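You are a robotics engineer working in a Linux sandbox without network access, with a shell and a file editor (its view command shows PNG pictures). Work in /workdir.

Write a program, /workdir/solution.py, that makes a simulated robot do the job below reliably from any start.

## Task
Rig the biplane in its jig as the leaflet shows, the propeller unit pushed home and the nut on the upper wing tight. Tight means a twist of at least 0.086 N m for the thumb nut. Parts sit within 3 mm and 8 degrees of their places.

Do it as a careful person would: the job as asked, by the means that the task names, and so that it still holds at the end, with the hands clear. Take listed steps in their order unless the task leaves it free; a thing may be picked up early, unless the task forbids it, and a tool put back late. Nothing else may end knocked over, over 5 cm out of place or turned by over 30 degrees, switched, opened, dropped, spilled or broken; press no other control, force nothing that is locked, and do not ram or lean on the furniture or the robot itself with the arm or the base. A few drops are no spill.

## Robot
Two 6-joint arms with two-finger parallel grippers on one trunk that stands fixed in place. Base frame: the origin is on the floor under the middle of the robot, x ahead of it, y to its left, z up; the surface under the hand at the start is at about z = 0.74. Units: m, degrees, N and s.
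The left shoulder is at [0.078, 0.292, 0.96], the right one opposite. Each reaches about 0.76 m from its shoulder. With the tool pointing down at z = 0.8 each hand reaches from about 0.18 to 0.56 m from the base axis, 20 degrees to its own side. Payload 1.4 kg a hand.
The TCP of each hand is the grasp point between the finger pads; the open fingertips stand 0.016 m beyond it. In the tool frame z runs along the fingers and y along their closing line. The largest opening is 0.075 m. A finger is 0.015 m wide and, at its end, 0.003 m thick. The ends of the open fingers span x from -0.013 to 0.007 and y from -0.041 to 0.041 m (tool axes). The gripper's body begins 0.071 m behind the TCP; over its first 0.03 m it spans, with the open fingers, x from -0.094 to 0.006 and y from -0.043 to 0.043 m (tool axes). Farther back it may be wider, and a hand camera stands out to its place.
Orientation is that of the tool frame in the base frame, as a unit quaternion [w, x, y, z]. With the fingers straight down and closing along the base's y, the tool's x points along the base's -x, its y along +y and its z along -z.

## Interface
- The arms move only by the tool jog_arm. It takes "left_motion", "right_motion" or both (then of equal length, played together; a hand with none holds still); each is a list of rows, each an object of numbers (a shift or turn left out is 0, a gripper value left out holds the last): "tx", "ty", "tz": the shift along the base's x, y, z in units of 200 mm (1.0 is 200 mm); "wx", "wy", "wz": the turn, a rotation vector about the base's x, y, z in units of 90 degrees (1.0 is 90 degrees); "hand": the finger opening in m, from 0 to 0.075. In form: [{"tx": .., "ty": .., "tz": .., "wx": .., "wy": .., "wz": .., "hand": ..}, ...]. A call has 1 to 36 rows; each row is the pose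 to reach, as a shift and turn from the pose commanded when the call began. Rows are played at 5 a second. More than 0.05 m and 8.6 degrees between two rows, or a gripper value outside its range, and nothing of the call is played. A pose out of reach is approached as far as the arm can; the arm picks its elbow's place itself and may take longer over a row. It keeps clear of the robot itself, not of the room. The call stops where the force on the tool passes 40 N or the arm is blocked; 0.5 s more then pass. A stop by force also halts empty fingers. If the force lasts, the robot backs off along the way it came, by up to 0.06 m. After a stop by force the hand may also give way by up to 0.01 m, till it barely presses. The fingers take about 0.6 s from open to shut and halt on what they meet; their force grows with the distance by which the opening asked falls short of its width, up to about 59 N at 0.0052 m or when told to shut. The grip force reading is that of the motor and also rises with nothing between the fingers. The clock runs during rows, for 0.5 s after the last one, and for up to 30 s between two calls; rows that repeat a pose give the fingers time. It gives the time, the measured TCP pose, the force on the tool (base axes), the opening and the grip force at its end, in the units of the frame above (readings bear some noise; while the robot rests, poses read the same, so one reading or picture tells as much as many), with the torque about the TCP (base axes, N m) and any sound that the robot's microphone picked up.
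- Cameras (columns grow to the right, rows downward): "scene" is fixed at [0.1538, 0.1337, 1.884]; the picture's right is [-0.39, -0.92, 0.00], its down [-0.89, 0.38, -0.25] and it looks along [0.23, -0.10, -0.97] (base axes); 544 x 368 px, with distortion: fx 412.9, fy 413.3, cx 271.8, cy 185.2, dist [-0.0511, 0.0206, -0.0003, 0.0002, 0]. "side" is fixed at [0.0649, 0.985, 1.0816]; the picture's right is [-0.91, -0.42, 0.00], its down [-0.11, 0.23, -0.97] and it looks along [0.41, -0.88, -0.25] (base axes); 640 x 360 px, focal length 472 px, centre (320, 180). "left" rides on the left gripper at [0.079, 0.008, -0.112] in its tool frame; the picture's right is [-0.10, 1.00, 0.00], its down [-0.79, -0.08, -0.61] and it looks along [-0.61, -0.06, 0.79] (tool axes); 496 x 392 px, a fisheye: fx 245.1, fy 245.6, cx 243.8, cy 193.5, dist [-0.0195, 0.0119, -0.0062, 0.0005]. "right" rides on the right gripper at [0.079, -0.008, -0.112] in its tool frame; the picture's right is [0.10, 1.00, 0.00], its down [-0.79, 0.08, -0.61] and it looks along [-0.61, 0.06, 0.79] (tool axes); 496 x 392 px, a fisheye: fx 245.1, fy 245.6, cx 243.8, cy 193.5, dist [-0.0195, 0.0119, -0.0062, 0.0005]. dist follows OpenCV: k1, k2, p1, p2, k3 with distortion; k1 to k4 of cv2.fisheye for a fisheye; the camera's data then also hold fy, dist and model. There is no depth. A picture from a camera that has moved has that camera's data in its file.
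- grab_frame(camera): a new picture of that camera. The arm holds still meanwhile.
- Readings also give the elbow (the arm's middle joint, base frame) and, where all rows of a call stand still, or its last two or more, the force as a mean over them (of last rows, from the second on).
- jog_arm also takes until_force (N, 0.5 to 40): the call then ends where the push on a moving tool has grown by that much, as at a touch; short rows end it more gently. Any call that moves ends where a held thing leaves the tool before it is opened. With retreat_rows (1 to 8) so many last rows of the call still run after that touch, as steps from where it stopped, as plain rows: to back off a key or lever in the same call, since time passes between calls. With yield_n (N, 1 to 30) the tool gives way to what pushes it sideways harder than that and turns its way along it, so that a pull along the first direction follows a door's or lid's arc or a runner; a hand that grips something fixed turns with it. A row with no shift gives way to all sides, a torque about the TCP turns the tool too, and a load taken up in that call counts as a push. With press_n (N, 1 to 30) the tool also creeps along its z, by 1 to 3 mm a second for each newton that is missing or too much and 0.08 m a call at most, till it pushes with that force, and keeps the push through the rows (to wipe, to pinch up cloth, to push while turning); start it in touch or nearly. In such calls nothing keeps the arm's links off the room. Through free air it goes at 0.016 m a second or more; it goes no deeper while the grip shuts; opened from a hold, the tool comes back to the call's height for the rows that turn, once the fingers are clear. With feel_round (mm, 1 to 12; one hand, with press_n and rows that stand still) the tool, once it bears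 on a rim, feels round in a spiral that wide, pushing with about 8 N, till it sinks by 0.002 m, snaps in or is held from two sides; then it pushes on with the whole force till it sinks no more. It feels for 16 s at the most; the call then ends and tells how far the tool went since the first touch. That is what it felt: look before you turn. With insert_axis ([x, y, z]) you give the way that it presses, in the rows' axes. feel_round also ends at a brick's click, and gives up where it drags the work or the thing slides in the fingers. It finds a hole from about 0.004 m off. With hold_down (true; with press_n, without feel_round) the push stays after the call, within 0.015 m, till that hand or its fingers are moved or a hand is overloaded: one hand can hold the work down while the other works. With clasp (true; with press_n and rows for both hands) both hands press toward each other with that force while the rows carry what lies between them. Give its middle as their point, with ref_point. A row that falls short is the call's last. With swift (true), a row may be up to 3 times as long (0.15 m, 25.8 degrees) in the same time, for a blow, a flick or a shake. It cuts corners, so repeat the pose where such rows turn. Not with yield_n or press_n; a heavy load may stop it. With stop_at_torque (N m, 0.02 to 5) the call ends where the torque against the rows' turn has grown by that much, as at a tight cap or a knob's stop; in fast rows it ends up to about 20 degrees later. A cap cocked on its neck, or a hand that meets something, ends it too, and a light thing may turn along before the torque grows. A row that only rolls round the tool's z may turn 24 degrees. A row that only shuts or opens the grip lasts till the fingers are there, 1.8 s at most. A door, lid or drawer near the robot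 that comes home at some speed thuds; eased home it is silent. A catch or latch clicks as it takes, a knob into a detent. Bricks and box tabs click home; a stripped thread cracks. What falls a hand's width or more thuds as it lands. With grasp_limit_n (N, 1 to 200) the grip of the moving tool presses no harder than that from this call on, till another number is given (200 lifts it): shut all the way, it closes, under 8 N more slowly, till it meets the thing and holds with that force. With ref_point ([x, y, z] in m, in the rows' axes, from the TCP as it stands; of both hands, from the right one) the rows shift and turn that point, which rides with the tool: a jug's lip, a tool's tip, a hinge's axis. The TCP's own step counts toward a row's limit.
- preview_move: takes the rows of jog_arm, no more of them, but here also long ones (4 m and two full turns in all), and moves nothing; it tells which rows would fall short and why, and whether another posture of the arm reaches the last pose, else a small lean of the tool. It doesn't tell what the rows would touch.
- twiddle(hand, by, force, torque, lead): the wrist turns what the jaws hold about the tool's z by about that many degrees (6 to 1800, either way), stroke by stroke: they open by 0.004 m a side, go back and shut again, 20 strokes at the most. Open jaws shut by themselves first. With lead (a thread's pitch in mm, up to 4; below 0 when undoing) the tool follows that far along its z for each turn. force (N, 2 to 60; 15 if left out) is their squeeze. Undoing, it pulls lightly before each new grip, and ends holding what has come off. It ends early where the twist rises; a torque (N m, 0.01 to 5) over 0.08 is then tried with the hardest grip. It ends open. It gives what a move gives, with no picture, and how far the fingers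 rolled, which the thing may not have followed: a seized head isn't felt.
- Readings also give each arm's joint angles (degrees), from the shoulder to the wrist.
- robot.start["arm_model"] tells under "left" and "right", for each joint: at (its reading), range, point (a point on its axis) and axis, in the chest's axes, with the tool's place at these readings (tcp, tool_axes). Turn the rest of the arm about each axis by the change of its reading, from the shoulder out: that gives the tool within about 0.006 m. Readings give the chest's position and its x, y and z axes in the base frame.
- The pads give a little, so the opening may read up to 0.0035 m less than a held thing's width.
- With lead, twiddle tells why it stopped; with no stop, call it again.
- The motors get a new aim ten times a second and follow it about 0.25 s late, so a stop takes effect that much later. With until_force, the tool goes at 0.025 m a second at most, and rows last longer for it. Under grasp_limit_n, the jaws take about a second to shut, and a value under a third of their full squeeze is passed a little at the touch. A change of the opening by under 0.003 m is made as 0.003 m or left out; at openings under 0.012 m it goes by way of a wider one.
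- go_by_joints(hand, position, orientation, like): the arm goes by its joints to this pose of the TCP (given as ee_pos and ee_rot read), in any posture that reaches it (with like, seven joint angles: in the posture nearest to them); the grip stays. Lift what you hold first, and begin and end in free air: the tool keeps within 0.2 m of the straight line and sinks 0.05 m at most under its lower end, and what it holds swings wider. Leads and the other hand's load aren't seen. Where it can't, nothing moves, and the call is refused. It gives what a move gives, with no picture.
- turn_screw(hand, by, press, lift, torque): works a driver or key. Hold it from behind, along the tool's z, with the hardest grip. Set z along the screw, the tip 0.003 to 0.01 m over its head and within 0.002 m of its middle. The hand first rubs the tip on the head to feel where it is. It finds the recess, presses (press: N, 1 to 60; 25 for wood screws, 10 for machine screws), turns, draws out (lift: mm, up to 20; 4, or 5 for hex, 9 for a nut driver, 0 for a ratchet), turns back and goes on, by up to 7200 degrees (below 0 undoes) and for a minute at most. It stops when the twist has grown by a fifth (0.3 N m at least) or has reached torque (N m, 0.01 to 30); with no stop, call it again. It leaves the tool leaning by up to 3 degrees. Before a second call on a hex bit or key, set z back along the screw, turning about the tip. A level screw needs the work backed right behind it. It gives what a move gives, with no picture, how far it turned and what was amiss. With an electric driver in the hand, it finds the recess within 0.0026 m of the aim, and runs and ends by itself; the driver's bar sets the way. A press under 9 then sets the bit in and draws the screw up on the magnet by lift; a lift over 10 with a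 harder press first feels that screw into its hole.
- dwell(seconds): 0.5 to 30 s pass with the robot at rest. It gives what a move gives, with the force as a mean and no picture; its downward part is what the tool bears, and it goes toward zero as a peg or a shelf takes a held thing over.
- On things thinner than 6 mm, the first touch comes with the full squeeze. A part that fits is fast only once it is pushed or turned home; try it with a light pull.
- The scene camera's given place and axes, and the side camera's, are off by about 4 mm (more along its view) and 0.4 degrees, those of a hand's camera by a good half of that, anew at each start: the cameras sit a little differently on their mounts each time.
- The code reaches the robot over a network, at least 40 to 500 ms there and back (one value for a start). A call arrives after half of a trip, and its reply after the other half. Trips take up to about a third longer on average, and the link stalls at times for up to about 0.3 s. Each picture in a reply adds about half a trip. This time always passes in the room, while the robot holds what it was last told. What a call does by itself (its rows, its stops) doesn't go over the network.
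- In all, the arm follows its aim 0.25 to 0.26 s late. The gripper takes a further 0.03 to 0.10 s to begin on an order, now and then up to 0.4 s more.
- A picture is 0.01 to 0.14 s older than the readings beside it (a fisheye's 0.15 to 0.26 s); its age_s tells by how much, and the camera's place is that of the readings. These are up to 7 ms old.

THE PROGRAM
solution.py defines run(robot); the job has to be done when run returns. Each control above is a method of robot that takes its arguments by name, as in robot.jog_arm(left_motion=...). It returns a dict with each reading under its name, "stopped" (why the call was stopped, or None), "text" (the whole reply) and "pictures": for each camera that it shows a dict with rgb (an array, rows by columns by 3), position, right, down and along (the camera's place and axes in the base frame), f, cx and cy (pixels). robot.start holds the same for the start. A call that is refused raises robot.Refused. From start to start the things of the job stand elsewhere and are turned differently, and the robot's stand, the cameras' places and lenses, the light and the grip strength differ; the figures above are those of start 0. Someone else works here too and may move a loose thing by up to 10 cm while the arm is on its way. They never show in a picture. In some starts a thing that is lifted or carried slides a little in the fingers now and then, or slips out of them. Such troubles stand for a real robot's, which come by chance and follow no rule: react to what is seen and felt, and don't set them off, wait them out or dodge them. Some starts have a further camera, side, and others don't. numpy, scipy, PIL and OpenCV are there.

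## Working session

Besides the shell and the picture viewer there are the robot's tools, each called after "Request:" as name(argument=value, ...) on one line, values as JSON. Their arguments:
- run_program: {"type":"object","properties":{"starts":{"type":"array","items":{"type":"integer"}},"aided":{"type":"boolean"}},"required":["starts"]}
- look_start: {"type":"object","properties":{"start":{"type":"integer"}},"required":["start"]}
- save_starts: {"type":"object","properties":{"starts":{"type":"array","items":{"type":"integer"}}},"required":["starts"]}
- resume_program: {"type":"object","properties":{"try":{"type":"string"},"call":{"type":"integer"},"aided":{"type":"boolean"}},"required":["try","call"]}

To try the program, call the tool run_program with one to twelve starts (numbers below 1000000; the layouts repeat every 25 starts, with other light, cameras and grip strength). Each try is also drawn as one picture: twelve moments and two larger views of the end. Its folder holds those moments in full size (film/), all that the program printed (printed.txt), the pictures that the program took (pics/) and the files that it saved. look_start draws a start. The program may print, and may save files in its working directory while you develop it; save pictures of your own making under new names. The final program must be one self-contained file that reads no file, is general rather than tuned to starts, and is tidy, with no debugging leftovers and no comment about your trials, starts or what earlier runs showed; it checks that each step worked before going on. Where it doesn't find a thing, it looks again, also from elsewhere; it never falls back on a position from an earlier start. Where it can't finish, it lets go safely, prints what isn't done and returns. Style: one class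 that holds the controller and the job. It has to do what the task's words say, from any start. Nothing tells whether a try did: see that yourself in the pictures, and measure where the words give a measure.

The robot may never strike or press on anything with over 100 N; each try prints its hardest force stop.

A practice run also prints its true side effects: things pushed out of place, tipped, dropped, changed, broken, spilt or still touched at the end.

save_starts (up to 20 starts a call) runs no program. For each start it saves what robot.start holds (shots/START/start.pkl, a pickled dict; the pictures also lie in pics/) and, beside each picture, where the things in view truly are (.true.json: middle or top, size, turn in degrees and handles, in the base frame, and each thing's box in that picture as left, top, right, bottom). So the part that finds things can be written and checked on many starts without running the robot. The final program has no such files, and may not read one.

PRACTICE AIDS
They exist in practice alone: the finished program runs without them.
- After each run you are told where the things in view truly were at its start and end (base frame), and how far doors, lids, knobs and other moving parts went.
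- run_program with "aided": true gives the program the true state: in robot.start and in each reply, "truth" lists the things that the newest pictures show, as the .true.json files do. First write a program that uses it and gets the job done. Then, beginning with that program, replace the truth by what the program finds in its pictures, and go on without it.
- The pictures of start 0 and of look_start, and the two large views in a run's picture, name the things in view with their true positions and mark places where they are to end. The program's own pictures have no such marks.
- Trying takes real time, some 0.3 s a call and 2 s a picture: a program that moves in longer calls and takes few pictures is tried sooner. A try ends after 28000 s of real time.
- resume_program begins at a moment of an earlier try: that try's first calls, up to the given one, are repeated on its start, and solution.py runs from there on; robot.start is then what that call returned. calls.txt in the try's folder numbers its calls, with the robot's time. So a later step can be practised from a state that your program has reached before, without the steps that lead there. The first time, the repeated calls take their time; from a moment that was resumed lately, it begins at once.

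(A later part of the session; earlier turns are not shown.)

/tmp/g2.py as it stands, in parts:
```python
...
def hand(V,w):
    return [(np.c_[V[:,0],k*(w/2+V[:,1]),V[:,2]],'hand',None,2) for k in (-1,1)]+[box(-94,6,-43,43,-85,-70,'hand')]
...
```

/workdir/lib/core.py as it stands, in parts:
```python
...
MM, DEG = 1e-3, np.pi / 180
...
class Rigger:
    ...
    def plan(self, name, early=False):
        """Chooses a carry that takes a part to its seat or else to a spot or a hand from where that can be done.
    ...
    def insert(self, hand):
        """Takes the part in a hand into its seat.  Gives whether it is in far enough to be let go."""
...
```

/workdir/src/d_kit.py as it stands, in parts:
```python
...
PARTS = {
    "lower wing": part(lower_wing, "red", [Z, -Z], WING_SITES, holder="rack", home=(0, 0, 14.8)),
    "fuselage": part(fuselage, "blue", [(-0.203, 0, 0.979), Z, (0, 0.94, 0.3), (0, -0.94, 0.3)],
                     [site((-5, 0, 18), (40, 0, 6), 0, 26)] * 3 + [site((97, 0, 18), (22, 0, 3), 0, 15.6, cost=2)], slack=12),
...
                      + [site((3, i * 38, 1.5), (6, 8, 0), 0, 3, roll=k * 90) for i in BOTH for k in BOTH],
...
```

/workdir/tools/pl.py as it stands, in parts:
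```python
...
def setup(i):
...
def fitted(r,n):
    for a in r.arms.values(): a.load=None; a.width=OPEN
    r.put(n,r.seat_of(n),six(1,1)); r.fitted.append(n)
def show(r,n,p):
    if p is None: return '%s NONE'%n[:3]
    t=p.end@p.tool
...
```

```bash
cd /workdir; cat src/h_job.py
```

```text
    # ---- taking stock

    def lay_out(self, origin):
        """Expects the fixtures and the parts in their holders as they belong round a jig at this pose."""
        for name, (_, place, shift, turn) in FIXTURES.items():
            self.put(name, origin @ pose(np.array(place) * MM), six((shift, shift, 0.1), (0.02, 0.02, turn)))
        for name, part in PARTS.items():
            if part.holder:
                self.put(name, self.where(part.holder) @ pose(np.array(part.home) * MM), six((5, 5, 0.3), (1, 1, 2)))

    def find_bench(self):
        """Finds the bench and its fixtures in the scene camera's picture."""
        shot, cell = self.shoot("scene"), 0.004
        floor = np.stack(np.meshgrid(np.arange(0, 1.1, cell), np.arange(-1, 1, cell), [TABLE], indexing="ij"), -1)[:, :, 0]
        pixels = project(shot.lens, apply(inverse(self.where("scene")), floor)).astype(np.float32)
        above = chroma(tone(cv2.remap(shot.image, pixels, None, cv2.INTER_LINEAR, borderMode=cv2.BORDER_REPLICATE))).astype(np.float32)
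        patch = np.stack(np.meshgrid(np.arange(-0.2, 0.2, cell), np.arange(-0.52, 0.54, cell), [0], indexing="ij"), -1)[:, :, 0]
        results = []
        for turn in np.arange(-20, 21, 2) * DEG:
            self.lay_out(turned(Z, turn))
            hit = cast(self.bodies()[0][:len(self.present)], pose((0, 0, 6)), unit(patch.reshape(-1, 3) - 6 * Z))
            colours = np.where(np.isnan(hit.colour), PAINTS["birch"], hit.colour).reshape(patch.shape)
            _, merit, _, (j, i) = cv2.minMaxLoc(cv2.matchTemplate(above, chroma(tone(colours)).astype(np.float32), cv2.TM_CCOEFF_NORMED))
            results.append((merit, turn, floor[i, j] - patch[0, 0]))
        _, turn, place = max(results, key=lambda result: result[0])
        self.lay_out(pose(place, turn * Z))
        self.balance(shot)
        self.forget("leaflet")
        for name in sorted(self.present, key=lambda name: name != "bench"):
            self.fit(shot, [name], 0.3)
        self.balance(shot)
        self.find_leaflet(shot)
        gauge = self.slopes("jig")[[0, 1, 5]]
        gain = self.covariance @ gauge.T @ np.linalg.inv(gauge @ self.covariance @ gauge.T)
        self.covariance = self.covariance - 0.9999 * gain @ gauge @ self.covariance
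        return shot

    def find_leaflet(self, shot):
        """Finds the leaflet, which stands somewhere behind the jig, by the bench that it hides."""
        self.forget("leaflet")
        hit = self.render(shot, 3)
        usable = (hit.body == self.present.index("bench")) & ~hit.vague
        green = hit.seen @ [-0.5, 1, -0.5]
        hidden = np.clip((np.percentile(green[usable], 65) - green) / 0.1 - 1, -1, 1) * usable
        places = self.where("jig") @ pose(self.rng.uniform((0.19, -0.2, 0), (0.3, 0.2, 0), (3000, 3)), self.rng.normal(size=(3000, 1)) * 3 * DEG * Z)
        outlines = project(shot.lens, apply(inverse(self.where("scene")) @ places, self.shapes["leaflet"].corners)) / 3
        merits = []
        for corners in outlines:
            covered = cv2.fillConvexPoly(np.zeros(hit.grid, np.float32), cv2.convexHull(np.int32(16 * corners)), 1, shift=4)
            merits.append(covered.ravel() @ hidden)
        self.put("leaflet", places[np.argmax(merits)], six((6, 6, 0.1), (0.3, 0.3, 2)))
        self.fit(shot, ["leaflet"])

    def take_stock(self):
        """Finds all things and learns the arms' errors from a few views of the fixtures."""
        for hand in HANDS:
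            self.resume(hand, PARKED * [np.sign(self.arms[hand].base[1, 3]), 1, 1, 1, 1, 1])
        shot = self.find_bench()
        for name, part in PARTS.items():
            if not part.holder:
                self.search(shot, name)
                self.unsure.add(name)
        for hand in HANDS:
            self.find_fingers(self.look(hand))
        for hand, fixtures in (("left", ("jig", "rack", "jig", "rack")), ("right", ("jig", "tray", "stand", "tray"))):
            for name, far in zip(fixtures, (0.32, 0.28, 0.24, 0.22)):
                if self.view(hand, self.middle(name), [name, hand + " tool"], distances=(far, far + 0.06)):
                    self.look(hand)
            self.park(hand)
        self.surveyed = True

    # ---- the job

    def nearer(self, point):
        """The hands, the one first whose shoulder is nearer to a point."""
        return sorted(HANDS, key=lambda hand: norm(self.arms[hand].base[:3, 3] - point))

    def inspect(self, name):
        """Has a close look at where a part is believed to be.  Gives whether it is there."""
        for attempt in range(3):
            target = self.middle(name)
            hand = next((hand for hand in self.nearer(target) if self.clear(hand) and self.view(hand, target, [name], distances=(0.15, 0.28))), None)
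            if hand is None:
                return self.sees(self.look("scene"), name)
            shot = self.look(hand)
            if not self.sees(shot, name) or name in self.unsure and name not in self.fitted and not attempt:
                if not self.search(shot, name, target):
                    return False
                if (self.fit(shot, [name], 0.4) or 0) < 0.4 or norm(self.middle(name) - target) > 0.03:
                    continue
            if self.doubt(name) < 1.5 * MM:
                return True
        return self.sees(self.look(hand), name)

    def find(self, name):
        """Makes sure where a loose part lies, looking all over the bench if need be."""
        if name in self.present and self.inspect(name):
            return
        self.forget(name)
        self.unsure.add(name)
        for hand in HANDS:
            self.park(hand)
        if self.search(self.look("scene"), name) and self.inspect(name):
            return
        for y, x in itertools.product((0, -0.2, 0.2, -0.38, 0.38), (-0.06, 0.16)):
            self.forget(name)
            target = apply(self.where("jig"), (x, y, 0))
            hand = self.nearer(target)[0]
            if self.clear(hand) and self.view(hand, target, [hand + " tool"], distances=(0.25, 0.35)):
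                if self.search(self.look(hand), name) and self.inspect(name):
                    return
        raise RuntimeError(f"the {name} wasn't found")

    def move(self, name, carry):
        """Takes a part and, if it is bound for a spot, puts it there."""
        hand = HANDS[carry.hand]
        if self.take(name, carry) and carry.goal == "spot" and not self.put_down(hand):
            self.set_aside(hand)

    def fetch(self, name):
        """Gets a part into a hand with a grip that suits its seat, by way of other places or grips if need be.  Gives the hand."""
        for _ in range(10):
            hand = self.holder(name)
            if hand and self.arms[hand].grip.tries < 2:
                return hand
            if not hand:
                self.find(name)
            carry = self.plan(name)
            if carry:
                self.move(name, carry)
            elif any(self.held()):
                self.set_aside(max(HANDS, key=lambda hand: (bool(self.arms[hand].load), self.arms[hand].load != name)))
            else:
                break
        raise RuntimeError(f"the {name} couldn't be gripped")

    def fit_in(self, hand):
        """Takes the part in a hand into its seat, with the other hand's help, and lets go."""
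        arm, other = self.arms[hand], OTHER[hand]
        name, seat = arm.load, SEATS[arm.load]
        arm.grip.tries += 1
        self.note_seat(hand)
        if not (self.allows(hand, self.seat_of(name) @ arm.grip.end) and self.clear(hand)
                and self.travel(hand, self.reach(hand, self.aim(hand, seat.depth + 0.012)))):
            raise RuntimeError(f"there is no way to the seat of the {name}")
        self.look(hand)
        self.watch(other, name)
        if not any([self.sees(shot, name) for shot in self.look_twice(hand)]):
            raise RuntimeError(f"the {name} can't be made out in the hand")
        guarding = seat.seesaw is not None and not self.arms[other].load and self.guard(other, name)
        if guarding and self.doubt(name, seat.on) > 2 * MM:
            self.lift(other, 0.015 * Z)
            guarding = not self.watch(other, name)
        self.checkpoint("ready " + name)
        if self.insert(hand):
            self.checkpoint("inserted " + name)
            self.let_go(hand, six(1, 1.5))
        else:
            self.slide(hand, self.aim(hand, seat.depth + 0.015))
        if guarding:
            self.lift(other, 0.015 * Z)
        if arm.load:
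            raise RuntimeError(f"the {name} didn't go in")

    def mount(self, name):
        """Fits a part and checks that it is home."""
        hand = self.fetch(name)
        self.fit_in(hand)
        self.fitted.append(name)
        if not self.confirm(name, self.look_twice(hand)):
            raise RuntimeError(f"the {name} isn't home")
        self.unsure.discard(name)
        if name == "propeller":
            self.push_home()
        self.checkpoint("fitted " + name)

    def confirm(self, name, shots):
        """Whether some pictures or a closer look show a fitted part at home.  If not, it counts as loose again."""
        self.show(name, "confirm " + name)
        home = any(self.sees(shot, name) for shot in shots) and self.is_home(name) or self.inspect(name) and self.is_home(name, 1.5 * MM)
        if home:
            self.put(name, self.where(name), six(0.2, 0.3), SEATS[name].on)
        else:
            self.show(name, "DISPLACED " + name)
            self.fitted.remove(name)
            self.put(name, self.where(name), six(1, 1.5))
        return home

    def push_home(self):
        """Presses on the propeller's spinner till the cowling is at the nose."""
        for _ in range(3):
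            if self.press("propeller", SPINNER, 15) and self.inspect("propeller") and self.is_within("propeller", 1.3 * MM):
                return
            self.show("propeller", "pressed")
        if not self.is_within("propeller", 2 * MM):
            raise RuntimeError("the propeller isn't pushed home")

    def make_room(self):
        """Looks up the parts whose places are in doubt, and moves those that would be in the way later on, or out of reach."""
        for name in [name for name in PARTS if name in self.unsure and name not in self.fitted + self.held()]:
            for _ in range(4):
                self.find(name)
                carry = None if PARTS[name].holder else self.plan(name, early=True)
                if carry is None or carry.goal != "spot":
                    break
                self.move(name, carry)
            self.unsure.discard(name)

    def review(self):
        """Checks those fitted parts that could still be put right.  Gives whether all are home."""
        for hand in HANDS:
            if not self.park(hand):
                self.lift(hand)
        shots = [self.look(hand) for hand in HANDS if self.clear(hand) and self.view(hand, self.mouth("pylon"), self.fitted, distances=(0.22, 0.32))]
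        count = len(self.fitted)
        for name in reversed(PARTS):
            if name in self.fitted and LOCKS.get(name) not in self.fitted and not (self.tight and name == "nut"):
                self.confirm(name, shots)
        return len(self.fitted) == count

    def carry_on(self, upset):
        """Does what is left of the job, after a check of the plane if something has gone wrong."""
        if not self.surveyed:
            self.take_stock()
            self.checkpoint("stock")
        if upset and self.fitted:
            self.review()
        for hand, arm in self.arms.items():
            if arm.load and arm.grip.tries > 1 and not PARTS[arm.load].holder:
                self.set_aside(hand)
        for name in PARTS:
            if name not in self.fitted:
                self.make_room()
                self.mount(name)
        if not self.tight:
            self.tighten()
            self.checkpoint("tight")
        if not self.review():
            raise RuntimeError("a part has left its place")
        if not self.is_within("propeller", 1.3 * MM):
            self.push_home()

    def work(self):
        """Does the job, going on after mishaps, and leaves the hands empty and clear."""
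        troubles = []
        while len(troubles) < 14 and not (troubles and troubles.count(troubles[-1]) > 4):
            try:
                self.carry_on(bool(troubles))
                break
            except (RuntimeError, ValueError, self.robot.Refused) as trouble:
                log("TROUBLE", trouble if isinstance(trouble, RuntimeError) else traceback.format_exc())
                self.checkpoint("trouble")
                troubles.append(str(trouble))
        else:
            print("Not done:", ", ".join([f"{name} not fitted" for name in PARTS if name not in self.fitted] + ["nut not tight"] * (not self.tight) + troubles[-1:]))
        for hand in HANDS:
            self.put_away(hand)

    def put_away(self, hand):
        """Empties a hand and takes it clear of the work."""
        with contextlib.suppress(RuntimeError, ValueError, self.robot.Refused):
            if self.arms[hand].load:
                self.set_aside(hand)
        with contextlib.suppress(RuntimeError, ValueError, self.robot.Refused):
            if self.arms[hand].load:
                self.slide(hand, pose((2 * MM - self.clearance(self.arms[hand].load)) * Z) @ self.where(hand + " tool"))
                self.let_go(hand, six(3, 7))
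        with contextlib.suppress(RuntimeError, ValueError, self.robot.Refused):
            if not self.park(hand):
                self.lift(hand)
                self.park(hand)


def run(robot):
    Rigger(robot).work()
```

```bash
cd /workdir; cat src/d_kit.py; cat tools/pl2.py; cat /tmp/r2.py
```

```text
# --------------------------------------------------------------------- kit

# Where the things are laid out, in mm from the jig, and how loosely (mm, degrees).
FIXTURES = dict(
    jig=(jig, (0, 0, 0), 8, 1), bench=(bench, (0, 0, 0), 8, 1), rack=(rack, (-70, 305, 0), 8, 1), stand=(stand, (13, -215, 0), 8, 1),
    tray=(tray, (72, -365, 0), 8, 1), leaflet=(leaflet, (245, -20, 0), 25, 3))


def site(centre, spread, yaw, width, slant=0, cost=0, count=2, roll=0):
    """Where a part can be gripped (mm), how the closing line is turned from y and how far it may slant about y (degrees)."""
    return centre, spread, yaw, count, width, slant, cost, roll


def part(model, paint, ups, sites, symmetry=(Z, 1, False), slack=0, holder=None, home=None):
    """A part: the ways it lies, its grips, its symmetry (axis, count, whether it flips), the tilt that it shrugs off, its holder."""
    return Bag(model=model, paint=paint, ups=ups, sites=sites, symmetry=symmetry, slack=slack, holder=holder, home=home)


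def seat(on, at, depth, keys, way=-Z, slack=0, play=0.35, rest=0.8, gate=None, seesaw=None):
    """A part's seat: on what and where it is, how deep the way in goes, the points that have to meet their mates, the tilt
    that it bears, how well they have to be lined up, how far short of home it should be and has to be when it is let go (mm)
    and, if a push there tips the plane, the pivot and two corners of each patch that then rises."""
    return Bag(on=on, at=np.array(at) * MM, depth=depth * MM, keys=np.array(keys) * MM, way=way, slack=slack, play=play * MM,
               rest=rest * MM, gate=(gate or depth - 2) * MM, seesaw=seesaw and np.array(seesaw) * MM)


WING_SITES = [site((0, 0, 2), (0, 85, 0), 90, 52, 12)] * 3 + [site((0, 0, 3.3), (0, 85, 0), 90, 52, cost=1)]
STRUT_SITES = [site((0, 0, 47), (3, 0, 8), 0, 3), site((0, 0, 30), (3, 0, 11), 0, 3, cost=0.5)] * 2 + [site((0, 0, 33), (0, 3, 6), 90, 12, cost=3)]
PARTS = {
    "lower wing": part(lower_wing, "red", [Z, -Z], WING_SITES, holder="rack", home=(0, 0, 14.8)),
    "fuselage": part(fuselage, "blue", [(-0.203, 0, 0.979), Z, (0, 0.94, 0.3), (0, -0.94, 0.3)],
                     [site((-5, 0, 18), (40, 0, 6), 0, 26)] * 3 + [site((97, 0, 18), (22, 0, 3), 0, 15.6, cost=2)], slack=12),
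    "tailplane": part(tailplane, "red", [Z, -Z], [site((0, 0, 1.5), (0, 16, 0), 90, 38, 10), site((0, 0, 3.3), (0, 14, 0), 90, 38, cost=1)] * 2
                      + [site((3, i * 38, 1.5), (6, 8, 0), 0, 3, roll=k * 90) for i in BOTH for k in BOTH],
                      holder="rack", home=(162, 0, 14.8)),
    "fin": part(fin, "cream", [Y, -Y], [site((4, 0, 35), (7, 0, 9), 0, 3)] * 2 + [site((5, 0, 27), (0, 3, 5), 90, 28.5, 13, 3)],
                holder="tray", home=(0, -36, 5)),
    "propeller": part(propeller, "orange", [Z, -Z], [site((-10, 0, 1), (4, 0, 5), 0, 22)], (X, 2, False), 12),
    "pylon": part(pylon, "birch", [Z, Y, X], [site((0, 0, 11), (10, 0, 7), 0, 12), site((0, 0, 11), (0, 3, 7), 90, 34, cost=1),
                                              site((0, 0, 11), (8, 2, 0), 0, 22, cost=1, roll=90)], (Z, 2, True), 14),
    "left strut": part(strut, "walnut", [Y], STRUT_SITES, (Z, 2, False), holder="tray", home=(0, 36, 5)),
    "right strut": part(strut, "walnut", [Y], STRUT_SITES, (Z, 2, False), holder="tray", home=(0, 0, 5)),
    "upper wing": part(upper_wing, "cream", [Z, -Z], WING_SITES, holder="rack", home=(82, 0, 14.8)),
    "nut": part(nut, "yellow", [Z, Y, -Z], [site((0, 0, 8.2), (0, 0, 3), 0, 19.6, count=120)] * 3 + [site((0, 0, 6.4), (2, 2, 0), 0, 12.8, 0, 1, 120, 90)],
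                (Z, 120, False), 25),
}
TAIL_SEESAW = [(80, 0, 10), (-48, -3, 28), (38, 3, 28)]
DECKS = [(-42, -6, 32), (-30, 6, 32), (26, -6, 32), (38, 6, 32)]
SEATS = {
    "lower wing": seat("jig", (0, 0, 44.8), 7.8, [(-12, -55, 0), (-12, 55, 0)]),
    "fuselage": seat("lower wing", (0, 0, 4), 5, [(-26, 0, -5), (60, 0, 5)]),
    "tailplane": seat("fuselage", (116, 0, 24), 4.2, [(-13, 0, 0), (13, 0, 0)], slack=3, seesaw=TAIL_SEESAW),
    "fin": seat("fuselage", (116, 0, 14.7), 12.3, [(-6, 0, 0), (6, 0, 0)], gate=7, seesaw=TAIL_SEESAW),
    "propeller": seat("fuselage", (-57.9, 0, 13), 14, [(14, -6, 0), (14, 6, 0)], X, play=0.4, rest=4.5, gate=9),
    "pylon": seat("fuselage", (-4, 0, 28), 35, [(-9, 0, 0), (9, 0, 0)]),
    "left strut": seat("lower wing", (-2, 96, 0), 11, [(-7, 0, 0), (7, 0, 0)], seesaw=[(-2, 60, 0), (-16, -130, 4), (16, -25, 4)] + DECKS),
    "right strut": seat("lower wing", (-2, -96, 0), 11, [(-7, 0, 0), (7, 0, 0)], seesaw=[(-2, -60, 0), (-16, 25, 4), (16, 70, 4)] + DECKS),
    "upper wing": seat("fuselage", (-4, 0, 50), 13, [(-9, 0, 0), (9, 0, 0), (0, -60, 0), (0, 60, 0)]),
    "nut": seat("fuselage", (-13, 0, 58.8), 4.2, [(0, 0, 0)]),
}
# The two parts that carry all others, and the parts that are locked in by a later one.
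PLANE = ("lower wing", "fuselage")
LOCKS = {"fuselage": "upper wing", "tailplane": "fin", "pylon": "upper wing", "left strut": "upper wing", "right strut": "upper wing", "upper wing": "nut"}
TABLE, OPEN, SQUEEZE, PASS = 0.74, 0.075, 30, 1.5
SPINNER, PAD = -34 * MM * X, 8 * MM * Z
# The nut's seat is where its thread takes; from there it is turned down onto the wing.
THREAD, NUT_GRIP, NUT_OPENING, STROKE = 4.8 * MM, 5.8 * MM * Z, 0.032, 110 * DEG
PARKED = np.array([25, -25, 30, 80, 0, 0]) * DEG
DRIFT = np.array([0.08, 0.08, 0.1, 0.2, 0.2, 0.2]) * DEG


def mismatch(seen, expected):
    """How badly tones seen fit tones expected, allowing for light and shade."""
    miss = seen - expected
    return (norm(chroma(miss)) / (0.13 + 0.22 * norm(chroma(expected))))**2 + (miss.mean(-1) / 0.55)**2


"""pl2.py part[,part] layouts... : plans for some parts only, the earlier ones taken as fitted"""
import sys; sys.path.insert(0,'/workdir/tools')
from pl import *
names=sys.argv[1].replace('_',' ').split(',')
for i in map(int,sys.argv[2:]):
    r=setup(i); t=time.time(); o=[]
    for n in PARTS:
        if n in names:
          for k in range(4):
            p=r.plan(n); o.append(show(r,n,p)+('' if p is None else ' %s w%.0f'%(np.round(p.centre/MM).astype(int),p.width/MM)+(' j3 %.0f'%(r.reach(HANDS[p.hand],pose(.016*Z)@p.end@p.tool)[2]/DEG+57))*(p.goal=='seat')))
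            if p is None or p.goal=='seat': break
            drop(r,n,p)
        fitted(r,n)
    print(i,np.round(r.where('jig')[:2,3],2),'|'.join(o),'%.0fs'%(time.time()-t),flush=True)
import sys; sys.path.insert(0,'/workdir/tools')
from pl import *
r=setup(6)
for n in list(PARTS)[:6]: fitted(r,n)
n='left strut'
oc=r.carries
def c(name,**e):
    t=time.time(); f=oc(name,**e); print('carries',list(e),len(f.cost),f.cost[:3],'%.1fs'%(time.time()-t)); return f
r.carries=c
op=r.passes
def p(a,b):
    t=time.time(); f=op(a,b); print('passes',f.shape,np.isfinite(f).sum(),np.bincount(a.hand),np.bincount(b.hand),'%.1fs'%(time.time()-t)); return f
r.passes=p
om=r.meeting
def m(cy):
    t=time.time(); f=om(cy); print('meeting',cy.total,cy.goal,f if f is None else f/DEG,'%.1fs'%(time.time()-t)); return f
r.meeting=m
for k in range(3):
    pl=r.plan(n); print(show(r,n,pl))
    if not pl: break
    drop(r,n,pl)
```

```bash
cd /workdir; cat src/f_move.py; cat tools/pl.py; grep -n "def leeway" -A12 src/a_geometry.py
```

```text
    # ---- moving

    def terrain(self, *without, extra=()):
        """The height map of the room, the fixtures and the parts that lie still."""
        bodies = [(build(room()), pose())]
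        if "bench" in self.present:
            (x0, y0, _), (x1, _, _) = self.shapes["bench"].corners.min(0) / MM, self.shapes["bench"].corners.max(0) / MM
            beyond = [box(x1 + 20, x1 + 300, -900, 900, 0, 900, "grey"), box(x0 - 100, x1, y0 - 600, y0 - 25, 0, 30, "grey"),
                      box(x1 - 190, x1, y0 - 600, y0 - 50, 0, 300, "grey")]
            bodies.append((build(beyond), self.where("bench")))
        bodies += [(self.shapes[name], self.where(name)) for name in self.present if name not in self.riders(*without, *filter(None, self.held()))]
        return height_map(bodies + list(extra))

    def skins(self, hand, frames, width, load=True):
        """The skin points of an arm at many postures, piece by piece, the coarsest first, with their spacing."""
        for piece in sorted(self.pieces, key=lambda piece: -piece.shape.spacing):
            yield piece, frames[..., piece.link, :, :] @ pose(np.multiply.outer(piece.jaw * width / 2, Y))
        name = self.arms[hand].load
        if name and load:
            yield Bag(link=6, jaw=0, shape=self.shapes[name]), frames[..., 6, :, :] @ inverse(self.where(hand + " tool")) @ self.where(name)

    def fits(self, hand, q, terrain, margin, width=None, load=True, floor=None):
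        """Which postures keep a margin from the terrain to the sides and, unless given a floor margin, below."""
        width = self.arms[hand].width if width is None else width
        good = joint_room(q) > 0
        index = np.flatnonzero(good)
        frames, alive = self.frames(hand, q[index]), np.ones(len(index), bool)
        for piece, places in self.skins(hand, frames, np.broadcast_to(width, len(q))[index], load):
            if piece.link > 1 and alive.any():
                spacing, points = piece.shape.spacing, apply(places[alive], piece.shape.skin)
                below = (margin if floor is None else floor) + 0.25 * max(spacing - 5 * MM, 0)
                alive[alive] = (points[..., 2] - height_at(terrain, points, margin + 0.45 * spacing)).min(1) > below
        good[index] = alive
        return good

    def apart(self, hand, q, gap=0.025, other_q=None, width=None):
        """Which postures keep a gap from the other arm."""
        other, good = OTHER[hand], np.ones(len(q), bool)
        skins = self.skins(other, self.frames(other, other_q), np.array(self.arms[other].width))
        tree = cKDTree(np.vstack([apply(place, piece.shape.skin) for piece, place in skins]))
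        for piece, places in self.skins(hand, self.frames(hand, q), np.full(len(q), self.arms[hand].width if width is None else width)):
            shape, need = piece.shape, gap + 0.3 * piece.shape.spacing
            close = np.flatnonzero(good & (tree.query(apply(places, shape.middle))[0] < shape.radius + need))
            if len(close):
                points = apply(places[close], shape.skin[::max(1, int((0.012 / shape.spacing)**2))])
                good[close] = tree.query(points, distance_upper_bound=need)[0].min(1) >= need
        return good

    def send(self, hand, targets, opening=None, **options):
        """Plays commanded joint angles as rows.  Gives whether all were played."""
        arm, tools = self.arms[hand], []
        arm.opening = arm.opening if opening is None else opening
        for target in np.clip(targets, JOINT_LOW - 2.5 * DEG, JOINT_HIGH + 2.5 * DEG):
            ends = links(arm.base, np.array([tools[-1] if tools else arm.command, target]))[:, 6]
            step = difference(*ends)
            count = int(max(norm(step[:3]) / 0.046, norm(step[3:]) / (8 * DEG))) + 1
            tools += list(np.linspace(tools[-1] if tools else arm.command, target, count + 1)[1:])
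        for first in range(0, len(tools), 36):
            batch = np.array(tools[first:first + 36])
            origin, rows = links(arm.base, arm.command)[6], []
            for tool in links(arm.base, batch)[:, 6]:
                row = difference(tool, origin) / six(200, 90)
                rows.append(dict(zip(("tx", "ty", "tz", "wx", "wy", "wz"), map(float, row)), hand=float(arm.opening)))
            reply = self.robot.jog_arm(**{hand + "_motion": rows}, **options)
            self.note(reply)
            arm.command = batch[-1]
            halted = reply["stopped"] or "out of reach" in reply["text"]
            if halted:
                self.resume(hand, arm.q)
            self.check_loads()
            if halted:
                return False
        return True

    def check_loads(self):
        """Notices when jaws have lost their part, and expects that to lie below them."""
        for arm in self.arms.values():
            if arm.load and arm.width < 0.6 * arm.grip.width:
                name, place = arm.load, pose(-self.clearance(arm.load) * Z) @ self.where(arm.load)
                arm.load = None
                self.put(name, place, six(3, 7))
                self.unsure.add(name)
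                raise RuntimeError(f"the {name} slipped out of the fingers")

    def clearance(self, name):
        """How far a part in a hand is above what lies below it."""
        points = apply(self.where(name), self.shapes[name].skin)
        return max((points[:, 2] - np.maximum(height_at(self.terrain(), points), TABLE)).min(), 0)

    def resume(self, hand, q):
        """Goes to a posture by an absolute order, so that the commanded pose is known again."""
        arm = self.arms[hand]
        tool = links(arm.base, q)[6]
        like = np.insert(q / DEG * JOINT_SIGNS[hand] + [0, 0, 90, 0, 90, 0], 2, 0)
        turn = np.roll(Rotation.from_matrix(tool[:3, :3]).as_quat(), 1)
        try:
            self.note(self.robot.go_by_joints(hand=hand, position=tool[:3, 3].tolist(), orientation=turn.tolist(), like=like.tolist()))
            arm.command = q
        except self.robot.Refused:
            arm.command = arm.q

    def glide(self, hand, path, pace=1.0, learn=True):
        """Goes through postures, leading each joint by its friction, and comes to rest without a push left."""
        arm = self.arms[hand]
        path = np.vstack([arm.q, path])
        tools = links(arm.base, path)[:, 6]
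        lengths = [max(norm(step[:3]) / 0.036, norm(step[3:]) / (6 * DEG), np.abs(b - a).max() / (6 * DEG))
                   for step, a, b in zip(map(difference, tools[1:], tools[:-1]), path[:-1], path[1:])]
        marks = np.r_[0, np.cumsum(lengths) + 1e-9 * np.arange(1, len(path))]
        count = int(1.35 * marks[-1] / pace) + 2
        times = np.linspace(0, 1, count + 1)
        times = marks[-1] * (times - 0.3 * np.sin(2 * np.pi * times) / np.pi)
        goals = np.stack([np.interp(times, marks, joint) for joint in path.T], 1)
        ahead = np.clip(np.diff(goals, axis=0) / np.diff(times)[:, None] * min(marks[-1], 1) / (0.3 * DEG), -1, 1)
        bias, band = self.friction(hand, goals[1:])
        rows = goals[1:] + bias + ahead * band
        done = self.send(hand, list(rows) + [rows[-1]] * 2 + [path[-1] + bias[-1]])
        if done and learn:
            self.learn_friction(hand, path[-1], ahead[-1] * (np.abs(path[-1] - path[-2]) > 1 * DEG))
        return done

    def learn_friction(self, hand, goal, ways):
        """Corrects the leads by how far the joints that ran these ways fell short of a goal."""
        arm = self.arms[hand]
        short = np.clip(goal - arm.q, -1 * DEG, 1 * DEG) * (np.abs(ways) > 0.99)
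        arm.friction = np.clip(arm.friction + 0.12 * np.array([short, short * ways]), *FRICTION_RANGE)

    def learn_creep(self, hand, creep):
        """Shifts the middles of the dead bands against the creep of joints that were to stay still."""
        arm = self.arms[hand]
        arm.friction[0] -= 0.7 * np.clip(creep - np.clip(creep, -0.15 * DEG, 0.15 * DEG), -0.5 * DEG, 0.5 * DEG)
        arm.friction = np.clip(arm.friction, *FRICTION_RANGE)
        arm.bias, arm.band = self.friction(hand, arm.q)

    def route_is_free(self, hand, path, terrain, margin, care):
        """Whether a path of postures is free, with a margin that narrows toward its two ends, the more with less care."""
        q = np.vstack([np.linspace(a, b, int(np.abs(b - a).max() / (1.2 * DEG)) + 2) for a, b in zip(path[:-1], path[1:])])
        tools = self.frames(hand, q)[:, 6]
        ends = np.min([norm(tools[:, :3, 3] - end[:3, 3]) + 0.05 * norm(rotvec(tools @ inverse(end))) for end in tools[[0, -1]]], 0)
        zones = np.digitize(ends, (0.008 / care, 0.022, 0.036, 0.052))
        margins = {4: (margin, 0.02), 3: (0.008, 0.016), 2: (0.005, 0.012), 1: (0.002, 0.012 * care)}
        return (all(self.fits(hand, q[zones == zone], terrain, side * care).all() for zone, (side, _) in margins.items())
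                and all(self.apart(hand, q[zones == zone][::2], gap * care).all() for zone, (_, gap) in margins.items()))

    def set_jaws(self, hand, opening):
        """Opens or shuts empty jaws, after drawing back to where they have room.  Gives whether that could be done."""
        arm, tool, terrain = self.arms[hand], self.where(hand + " tool"), self.terrain()
        if abs(opening - arm.opening) < 1 * MM:
            return True
        widths = np.linspace(arm.width, opening, 8)
        for up, back in ((0, 0), (0.02, 0.01), (0, 0.04), (0.05, 0.02), (0.03, 0.08), (0.1, 0.03)):
            q = np.tile(self.reach(hand, pose(up * Z) @ tool @ pose(-back * Z)), (8, 1))
            if self.fits(hand, q, terrain, 6 * MM, widths).all() and self.apart(hand, q, 0.012, width=widths).all():
                if up + back == 0 or self.travel(hand, q[0]):
                    return self.send(hand, [arm.command] * 3, opening)
        return self.park(hand) and self.send(hand, [arm.command] * 3, opening)

    def travel(self, hand, goal, opening=None):
        """Goes to a posture by a free way, with the jaws set first if an opening is given.  Gives whether it got there."""
        if opening is not None and not self.set_jaws(hand, opening):
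            return False
        terrain = self.terrain()
        start, margin = self.arms[hand].q, 0.012 + min(2 * self.doubt(hand + " tool"), 0.03)
        back, home = np.array([0, -1, 0.2, 0.8, 0, 0]), PARKED * [np.sign(self.arms[hand].base[1, 3]), 1, 1, 1, 1, 1]
        for care, attempt in itertools.product((1, 0.5), range(70)):
            vias = []
            if attempt:
                wild = min(attempt / 30, 1.5) * (attempt > 4)
                for end in (start, goal):
                    via = end + back * DEG * (5 * attempt if attempt <= 4 else self.rng.uniform(4, 30)) + self.rng.normal(size=6) * 8 * DEG * wild
                    vias.append(np.clip(via, JOINT_LOW + 0.02, JOINT_HIGH - 0.02))
                if attempt > 20 and attempt % 2:
                    vias.insert(1, np.r_[np.mean(vias, 0)[0], home[1:4], np.mean(vias, 0)[4:]] + self.rng.normal(size=6) * 8 * DEG)
            if self.route_is_free(hand, [start] + vias + [goal], terrain, margin, care):
                return self.glide(hand, vias + [goal])
        return False

    def park(self, hand):
        home = PARKED * [np.sign(self.arms[hand].base[1, 3]), 1, 1, 1, 1, 1]
        return norm(self.arms[hand].q - home) < 0.1 or self.travel(hand, home)

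    def clear(self, hand):
        """Gets the other arm out of a hand's way, if need be after this one."""
        return self.park(OTHER[hand]) or self.park(hand) and self.park(OTHER[hand])

    def viewpoints(self, hand, target, names, reference="jig", distances=(0.13, 0.22)):
        """Free postures for a hand's camera to look at a point, those first that would tell most about some things."""
        unknown = [] if "fuselage" in self.present else [(build([box(-150, 330, -460, 300, 0, 100, "grey")]), self.where("bench"))]
        n, arm, terrain = 2500, self.arms[hand], self.terrain(extra=unknown)
        offset = target - arm.base[:3, 3]
        turns = (turned(Z, np.arctan2(offset[1], offset[0])) @ turned(Y, self.rng.uniform(10, 120, n) * DEG)
                 @ turned(Z, self.rng.uniform(-70, 70, n) * DEG) @ turned(X, self.rng.uniform(-115, 115, n) * DEG) @ FLANGE)
        rays = unit(np.c_[self.rng.uniform(-0.45, 0.45, n), self.rng.uniform(-0.65, -0.15, n), np.ones(n)])
        local = apply(self.nodes[hand].anchor, rays * self.rng.uniform(*distances, n)[:, None])
        turns[:, :3, 3] = target - (turns[:, :3, :3] @ local[..., None])[..., 0]
        q = self.reach(hand, turns)
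        q = q[joint_room(q) > 4 * DEG][:900]
        q = q[self.fits(hand, q, terrain, 0.014 + min(2 * self.doubt(hand + " tool"), 0.03))][:150]
        q = q[self.apart(hand, q, 0.04)][:30]
        return q[np.argsort(self.doubts_from(hand, q, target, names, reference) * (1 + 0.04 * norm(q - arm.q)))]

    def doubts_from(self, hand, postures, target, names, reference):
        """The doubt about some things near a point that would be left after a look from each posture."""
        nearby = [name for name in self.present if name in names + [reference]
                  or name not in ("bench", "leaflet") and norm(self.middle(name) - target) < 0.2]
        arm, doubts = self.arms[hand], []
        here, state, covariance = arm.q, self.state, self.covariance
        for posture in postures:
            self.state, self.covariance, arm.q = state.copy(), covariance.copy(), here
            self.assume(hand, posture)
            learnt = self.forecast(hand, nearby)
            doubts.append(sum(self.doubt(name, reference, learnt) for name in names))
        self.state, self.covariance, arm.q = state, covariance, here
        return np.array(doubts)

    def forecast(self, camera, names):
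        """The covariance that a picture of these things would leave."""
        edges = self.edges_of(camera, names, 10)
        if not len(edges.depth):
            return self.covariance
        rows = self.edge_rows(camera, edges)[2]
        weighted = rows.T * np.minimum(edges.contrast / 0.5, 1)**2 / self.edge_noise(camera, edges)
        return np.linalg.solve(np.eye(len(self.state)) + self.covariance @ weighted @ rows, self.covariance)

    def view(self, hand, target, names, **options):
        """Brings a hand's camera to a good place for a look at a point.  Gives whether it got there."""
        if self.arms[hand].load is None:
            self.set_jaws(hand, OPEN)
        return any(self.travel(hand, q) for q in self.viewpoints(hand, target, names, **options)[:4])

import sys; sys.path.insert(0,'/workdir/lib')
from dbg import *
from truths import truth
def setup(i):
    r=Rigger(Still(i)); shot=r.find_bench(); tr=truth(i); f=tr['tail fin']['centre']; J=np.array([f[0]-.077,f[1]+.401,.74])
    ok=r.search(shot,'fuselage'); F=r.where('fuselage'); L=inverse(r.where('jig'))@r.where('leaflet'); L[0,3]=min(L[0,3],.26)
    r.lay_out(pose(J)); r.put('leaflet',pose(J)@L,six(1,1))
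    for n,k in(('fuselage','fuselage'),('propeller','propeller unit'),('pylon','wing pylon'),('nut','thumb nut')):
        t=tr[k]; m=turned(Z,(t['yaw']+90)*DEG)
        if n=='fuselage' and ok: m=F
        elif t['tilt']>60: m=m@turned(X,90*DEG)
        m[:3,3]=t['centre']-m[:3,:3]@r.shapes[n].middle
        if n=='fuselage' and ok: m[:3,3]=F[:3,3]; m[:2,3]+=(t['centre']-apply(F,r.shapes[n].middle))[:2]
        r.put(n,m,six(1,1))
    return r
def drop(r,n,p):
    if p.goal=='hand':
        h=HANDS[p.hand]; g=r.holder(n)
        if g: r.arms[g].q=p.meeting; r.arms[g].load=None
        a=r.arms[h]; a.q=r.reach(h,r.where(n)@p.tool); a.load=n; a.width=p.width; r.put(n,r.where(n)@inverse(p.twin),six(1,1),h+' tool'); return
    m=p.end.copy()
    if PARTS[n].slack:
        m=m@inverse(p.twin); mid=apply(m,r.shapes[n].middle); ups=[unit(np.array(u,float)) for u in PARTS[n].ups if u is PARTS[n].ups[0] or np.dot(u,PARTS[n].ups[0])<.5]; ups+=[np.cross(Z,X)*np.cos(a)+X*np.sin(a) for a in np.arange(0,6.28,.05 if n=='nut' else 1.5708)]*(n in('nut','pylon')); m=upright(m[:3,:3]@max(ups,key=lambda u:m[2,:3]@u))@m; m[:3,3]+=mid-apply(m,r.shapes[n].middle)
        P=apply(m,r.shapes[n].skin); m[2,3]+=(height_at(r.terrain(n),P)-P[:,2]).max()
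    r.put(n,m,six(1,1))
def fitted(r,n):
    for a in r.arms.values(): a.load=None; a.width=OPEN
    r.put(n,r.seat_of(n),six(1,1)); r.fitted.append(n)
def show(r,n,p):
    if p is None: return '%s NONE'%n[:3]
    t=p.end@p.tool
    return '%s %s%s %.0f L%.0f'%(n[:3],'lr'[p.hand],''if p.goal=='seat' else '>'+p.goal.upper(),p.total,np.degrees(np.arccos(-t[2,2])))
if __name__=='__main__':
  for i in map(int,sys.argv[1:]):
    r=setup(i); t=time.time(); o=[]
    for n in('fuselage','propeller','pylon','nut'):
      for k in range(4):
        p=r.plan(n,True)
        if p is None or p.goal=='spot': o.append('early '+show(r,n,p))
        if p and p.goal=='spot': drop(r,n,p)
        else: break
    for n in PARTS:
        for k in range(3):
            p=r.plan(n); o.append(show(r,n,p))
            if p is None or p.goal=='seat': break
            drop(r,n,p)
        fitted(r,n)
    print(i,'|'.join(o),'%.0fs'%(time.time()-t),flush=True)
189:def leeway(q):
190-    """The same, but counting less for a stretched elbow, which has to go far for a little more reach."""
191-    return np.minimum(joint_room(q), (q[..., 2] - JOINT_LOW[2]) / 2)
192-
193-
```

```bash
cd /workdir; cat src/z_dev.py; ls runs | tail -30; ls runs/043_start201/marks | tr '\n' ' '
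```

```text
# ======================================================= development harness
import os, pickle, time, traceback, json
np.set_printoptions(precision=2, suppress=True, linewidth=200)
SHORT = {"lower wing": "LW", "upper wing": "UW", "left strut": "LS", "right strut": "RS"}
KEEP_OUT = ("robot", "shapes", "pieces")


def log(*a):
    with open("log.txt", "a") as f:
        print("[%d]" % Spy.calls, *a, file=f)


def ypr(m):
    return Rotation.from_matrix(m[:3, :3]).as_euler("ZYX", degrees=True)


def mmdeg(v):
    return np.r_[v[:3] / MM, v[3:] / DEG]


class Spy:
    calls = 0

    def __init__(s, robot):
        s._r, s.start, s.Refused, s.last = robot, robot.start, robot.Refused, robot.start

    def __getattr__(s, k):
        f = getattr(s._r, k)

        def call(**kw):
            Spy.calls += 1
            try:
                reply = f(**kw)
            except s.Refused as e:
                log("REFUSED", k, str(e)[:300])
                raise
            if k != "grab_frame":
                s.last = reply
            if "sound" in reply["text"].lower() or "heard" in reply["text"].lower():
                log("SOUND", [line for line in reply["text"].split("\n") if "sound" in line.lower() or "heard" in line.lower()])
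            if reply.get("stopped") or "out of reach" in reply["text"]:
                log("STOP", k, reply["stopped"] or "out of reach")
            with open("replies.pkl", "ab") as g:
                pickle.dump((Spy.calls, k, kw, {a: b for a, b in reply.items() if a != "pictures"}), g)
            return reply
        return call


class Dev(Rigger):
    def memory(self):
        return {k: v for k, v in vars(self).items() if k not in KEEP_OUT}

    def snap(self, shot):
        os.makedirs("snaps", exist_ok=True)
        light = Bag(**{**vars(shot), "image": shot.image.astype(np.uint8)})
        memory = {**self.memory(), "covariance": self.covariance.astype(np.float32)}
        pickle.dump((memory, light), open("snaps/%04d.pkl" % shot.call, "wb"))

    def shoot(self, camera):
        shot = super().shoot(camera)
        shot.call = Spy.calls
        self.snap(shot)
        return shot

    def look(self, camera, *a, **k):
        t = time.process_time()
        shot = super().look(camera, *a, **k)
        self.snap(shot)
        log("look", camera, "q %.2f" % (shot.quality or 0), " ".join("%s %d/%.2f" % (SHORT.get(n, n[:3]), s.count, s.fit) for n, s in shot.seen.items() if s.count > 3 and (n in PARTS or n == "jig")))
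        return shot

    def search(self, shot, name, *a, **k):
        found = super().search(shot, name, *a, **k)
        log("search", name, shot.camera, found, *((self.relative(name),) if found else ()))
        self.snap(shot)
        return found

    def settle(self, hand, goal, tolerance):
        c = Spy.calls
        done = super().settle(hand, goal, tolerance)
        log("settle", hand, done, mmdeg(difference(goal, self.where(hand + " tool"))), "in %d" % (Spy.calls - c))
        return done

    def travel(self, hand, goal, *a):
        t = time.process_time()
        done = super().travel(hand, goal, *a)
        if not done or time.process_time() - t > 3:
            log("travel", hand, done, goal / DEG, "%.1fs" % (time.process_time() - t))
        return done

    def nudge(self, hand, step):
        q = self.arms[hand].q
        super().nudge(hand, step)
        log("      nudge", step / DEG, "got", (self.arms[hand].q - q) / DEG)

    def refit(self, shot, name):
        before, place = shot.seen[name].fit, self.where(name)
        super().refit(shot, name)
        if shot.seen[name].fit != before:
            log("refit", name, "%.2f -> %.2f" % (before, shot.seen[name].fit), mmdeg(difference(self.where(name), place)))

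    def show(self, name, tag=""):
        log("   ", tag, "gaps", (self.gaps(name) / MM).ravel(), "rot", rotvec(inverse(self.seat_of(name)) @ self.where(name)) / DEG, "doubt %.2f" % (self.doubt(name, SEATS[name].on) / MM))

    def plan(self, name, *a, **k):
        t = time.process_time()
        p = super().plan(name, *a, **k)
        if p is None:
            log("plan", name, "NONE")
        else:
            log("plan", name, HANDS[p.hand], p.goal, "%.1f" % p.total, "lean %.0f %.0f" % tuple(np.degrees(np.arccos(-(m @ p.tool)[2, 2])) for m in (p.start, p.end)),
                "at", p.centre / MM, "%.1fs" % (time.process_time() - t))
        return p

    def take(self, name, carry):
        done = super().take(name, carry)
        hand = HANDS[carry.hand]
        log("take", name, done, "width %.1f" % (self.arms[hand].width / MM), "force", self.robot.last[hand + "_finger_force"],
            "off plan", mmdeg(difference(self.where(name) @ carry.twin @ carry.tool, self.where(hand + " tool"))))
        return done

    def inspect(self, name):
        found = super().inspect(name)
        log("inspect", name, found, *((self.relative(name), "doubt %.1f" % (self.doubt(name) / MM)) if found else ()))
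        return found

    def put_down(self, hand):
        name = self.arms[hand].load
        done = super().put_down(hand)
        log("put_down", name, done, self.relative(name))
        return done

    def set_aside(self, hand):
        log("set_aside", self.arms[hand].load)
        return super().set_aside(hand)

    def relative(self, name, reference="jig"):
        m = inverse(self.where(reference)) @ self.where(name)
        return np.r_[m[:3, 3] / MM, ypr(m)]

    def checkpoint(self, label):
        os.makedirs("marks", exist_ok=True)
        pickle.dump(self.memory(), open("marks/%04d.pkl" % Spy.calls, "wb"))
        log("MARK", label, "clock", self.robot.last.get("clock"), "cpu %.0f" % time.process_time(), time.strftime("%H:%M:%S"))


def make(robot, cls):
    robot = Spy(robot)
    if os.path.exists("/workdir/resume.txt"):
        folder, call = open("/workdir/resume.txt").read().split()
        Spy.calls = int(call)
        robot.start = pickle.load(open("/workdir/runs/%s/start.pkl" % folder, "rb"))
        pickle.dump(robot.start, open("start.pkl", "wb"))
        r = cls(robot)
        vars(r).update(pickle.load(open("/workdir/runs/%s/marks/%04d.pkl" % (folder, int(call)), "rb")))
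        return r, True
    pickle.dump(robot.start, open("start.pkl", "wb"))
    return cls(robot), False


def single_thread():
    import ctypes
    cv2.setNumThreads(1)
        lib = ctypes.CDLL(path)
        for name in ("openblas_set_num_threads", "openblas_set_num_threads64_", "scipy_openblas_set_num_threads64_", "scipy_openblas_set_num_threads"):
            if hasattr(lib, name):
                getattr(lib, name)(1)


def run(robot):
    single_thread()
    r, resumed = make(robot, globals().get("Trial", Dev))
    try:
        r.work() if not hasattr(r, "trial") else r.trial(resumed)
    except Exception:
        log(traceback.format_exc())
        print(traceback.format_exc()[-100:])
    r.checkpoint("end")
039_start9
040_start27
040_start28
040_start30
040_start31
041_start9
042_start102
042_start103
042_start104
042_start105
042_start106
042_start107
042_start111
042_start114
042_start116
042_start122
042_start123
042_start124
043_start200
043_start201
043_start208
043_start209
043_start210
043_start212
043_start213
043_start215
043_start216
043_start217
043_start219
043_start220
0027.pkl 0082.pkl 0105.pkl 0108.pkl 0112.pkl 0134.pkl 0172.pkl 0176.pkl 0210.pkl 0239.pkl 0244.pkl 0280.pkl 0307.pkl 0310.pkl 0315.pkl 0399.pkl 0430.pkl 0452.pkl 0469.pkl 0480.pkl 0518.pkl 0540.pkl 0547.pkl 0551.pkl 0575.pkl 0593.pkl 0608.pkl 0614.pkl 0641.pkl 0736.pkl 0815.pkl 0840.pkl 0843.pkl 0847.pkl 0870.pkl 0903.pkl 0906.pkl 0910.pkl 0945.pkl 0993.pkl 0996.pkl 1000.pkl 1018.pkl 1044.pkl 1047.pkl 1052.pkl 1075.pkl 1107.pkl 1114.pkl 1118.pkl 1142.pkl 1170.pkl 1174.pkl 1182.pkl 1333.pkl 1360.pkl 
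```

```bash
cd /workdir; export OMP_NUM_THREADS=1 OPENBLAS_NUM_THREADS=1; python3 build.py; cat > /tmp/r3.py <<'E'
import sys; sys.path.insert(0,'/workdir/tools')
from pl import *
r=setup(int(sys.argv[1]))
n=sys.argv[2].replace('_',' ')
for k in list(PARTS)[:list(PARTS).index(n)]: fitted(r,k)
op=r.passes
def d(g,i):
    t=g.tool[i]; return '%s c%.1f at%s w%.0f z%s x%s'%('lr'[g.hand[i]],g.cost[i] if hasattr(g,'cost') else 0,np.round(g.centre[i]/MM).astype(int),g.width[i]/MM,np.round(t[:3,2],2),np.round(t[:3,0],1))
def p(a,b):
    f=op(a,b)
    if hasattr(a,'cost'):
        T=a.cost[:,None]+f+b.cost
        print('passes',f.shape,np.isfinite(f).sum(),'min costs',a.cost.min(),b.cost.min())
        for k in np.argsort(T.ravel())[:5]:
            i,j=np.unravel_index(k,T.shape); print('  %.1f pass %.1f |'%(T[i,j],f[i,j]),d(a,i),'|',d(b,j))
    return f
r.passes=p
pl=r.plan(n); print(show(r,n,pl))
E
python3 /tmp/r3.py 6 left_strut; grep -n "def strut" -A8 src/b_models.py; grep -n "def tray" -A10 src/b_models.py; grep -n "def arm_pieces\|def gripper\|def finger" -A22 src/b_models.py | head -60
```

```text
passes (120, 40) 1 min costs 0.01157674992791809 0.05689841604678217
  6.8 pass 4.5 | r c0.7 at[ 2  0 29] w3 z[-0.99 -0.    0.15] x[-0.1 -0.  -1. ] | l c1.6 at[-3  0 55] w3 z[ 0.45  0.   -0.89] x[-0.9  0.  -0.5]
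  inf pass inf | r c0.4 at[ 0  0 48] w3 z[-0.97  0.   -0.23] x[-0.2  0.   1. ] | l c0.7 at[-1  0 51] w3 z[ 0.76  0.   -0.65] x[-0.7  0.  -0.8]
  inf pass inf | r c0.4 at[ 0  0 48] w3 z[-0.97  0.   -0.23] x[-0.2  0.   1. ] | l c1.1 at[ 1  0 44] w3 z[-0.93 -0.   -0.37] x[ 0.4  0.  -0.9]
  inf pass inf | r c0.4 at[ 0  0 48] w3 z[-0.97  0.   -0.23] x[-0.2  0.   1. ] | l c0.9 at[-2  0 42] w3 z[ 0.57  0.   -0.82] x[-0.8  0.  -0.6]
  inf pass inf | r c0.4 at[ 0  0 48] w3 z[-0.97  0.   -0.23] x[-0.2  0.   1. ] | l c1.3 at[ 1  0 50] w3 z[ 0.94  0.   -0.33] x[-0.3  0.  -0.9]
passes (65, 280) 32 min costs 0.1683471746574779 0.05689841604678217
  inf pass inf | r c0.3 at[-2  0 47] w3 z[ 0.23  0.   -0.97] x[-1.   0.  -0.2] | l c0.1 at[ 0  0 51] w3 z[ 0.06  0.   -1.  ] x[-1.   0.  -0.1]
  inf pass inf | r c0.3 at[-2  0 47] w3 z[ 0.23  0.   -0.97] x[-1.   0.  -0.2] | l c0.2 at[-2  0 48] w3 z[-0.01  0.   -1.  ] x[-1.  0.  0.]
  inf pass inf | r c0.3 at[-2  0 47] w3 z[ 0.23  0.   -0.97] x[-1.   0.  -0.2] | l c0.3 at[-1  0 51] w3 z[-0.36 -0.   -0.93] x[ 0.9  0.  -0.4]
  inf pass inf | r c0.3 at[-2  0 47] w3 z[ 0.23  0.   -0.97] x[-1.   0.  -0.2] | l c0.5 at[-3  0 45] w3 z[ 0.2   0.   -0.98] x[-1.   0.  -0.2]
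  inf pass inf | r c0.3 at[-2  0 47] w3 z[ 0.23  0.   -0.97] x[-1.   0.  -0.2] | l c0.1 at[-1  0 46] w3 z[-0.04 -0.   -1.  ] x[ 1.  0. -0.]
lef r 10 L38
144:def strut():
145-    tab, wide, waist, foot, lower, upper, head = 8, 11.2, 6, 11, 24.2, 41, 53.9
146-    pieces = [[(6, 0), (tab, 2), (tab, foot)], [(wide, foot), (wide, 15.3), (waist, lower)], [(waist, lower), (waist, upper)],
147-              [(waist, upper), (wide, 50.5), (wide, head)], [(tab, head), (tab, 57.4), (6.3, 59.6)]]
148-    return [prism([(k * w, z) for w, z in piece for k in BOTH], -1.5, 1.5, "walnut", "burnt", 1) for piece in pieces]
149-
150-
151-def fin():
152-    foot, root, half = 12, 15, 1.5
82:def tray():
83-    plate = 5
84-    return [box(-154.8, 44.7, -67.7, 67.7, 0, plate, "grey"), box(-15, 15, -56, 56, plate, 15.5, "grey"),
85-            box(-133.8, -115.8, -8.8, 8.8, plate, 19.6, "grey"), box(-113.8, -104, -4.8, 4.8, plate, 24.7, "grey")]
86-
87-
88-def leaflet():
89-    return [prism([(x + k, z) for x, z in ((-68, 0), (15, 290)) for k in (0, 3)], -211, 211, "paper", None, 1)]
90-
91-
92-def wing(paint):
179:def finger(k, *corners):
180-    """A piece of a finger from corners (x, inner y, outer y, z)."""
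181-    return hull([(x, k * y, z) for x, inner, outer, z in corners for y in (inner, outer)], "robot")
182-
183-
184-# Where shut fingers can push: a place (mm), its normal and how far (degrees) that may be from the push.
185-FINGER_FACES = [((0.5, 0, 16), Z, 35)] + [((-2, k * 4.2, 8), (0, k * 0.985, 0.17), 7) for k in BOTH]
186-FINGERTIP = np.array([(x, y, 16) for x in (-6, 7) for y in (-3, 3)]) * MM
187-FINGER_RIMS = [[(-6, 0.2, 14), (-13.6, 0.2, 5.4), (-17.8, 0.1, 0), (-46, 2.4, -27.2)],
188-               [(6.6, 24.5, -53.2), (6.4, 11.2, -21.1), (5.9, 7.3, -9.2), (6.7, 2.5, 13.9)]]
189-
190-
191-def robot_pieces():
192-    """Each piece of an arm: its link (6 is the tool), its jaw, the spacing of its skin, its solids."""
193-    pieces = []
194-    for k in BOTH:
195-        pieces += [(6, k, 2.5, [finger(k, (7, 0, 3, 16), (-6, 0, 3, 16), (7, 0, 5.8, 0), (-18.5, 0, 5, 0))]),
196-                   (6, k, 6, [finger(k, (7, 0, 5.8, 0), (-18.5, 0, 5, 0), (7, 0, 14.5, -28), (-48, 2, 11, -28))]),
197-                   (6, k, 14, [finger(k, (8, 0, 14.5, -28), (-48, 2, 11, -28), (8, 6, 27, -56), (-94, 6, 22, -42), (-94, 6, 33, -66), (0, 6, 30, -66))])]
198-    camera = prism([(88, -105), (70, -119), (84, -137), (102, -123)], -19, 19, "robot", None, 1)
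199-    return pieces + [(6, 0, 14, [box(-94, 7, -43, 43, -95, -57, "robot")]), (6, 0, 7, [camera]),
200-                     (6, 0, 12, [box(-15, 80, -10, 10, -133, -118, "robot")]), (6, 0, 24, [rod(-44, 0, 33, -195, -95, "robot")]),
201-                     (3, 0, 30, [box(-35, 105, -38, 38, -35, 75, "robot")]),
```

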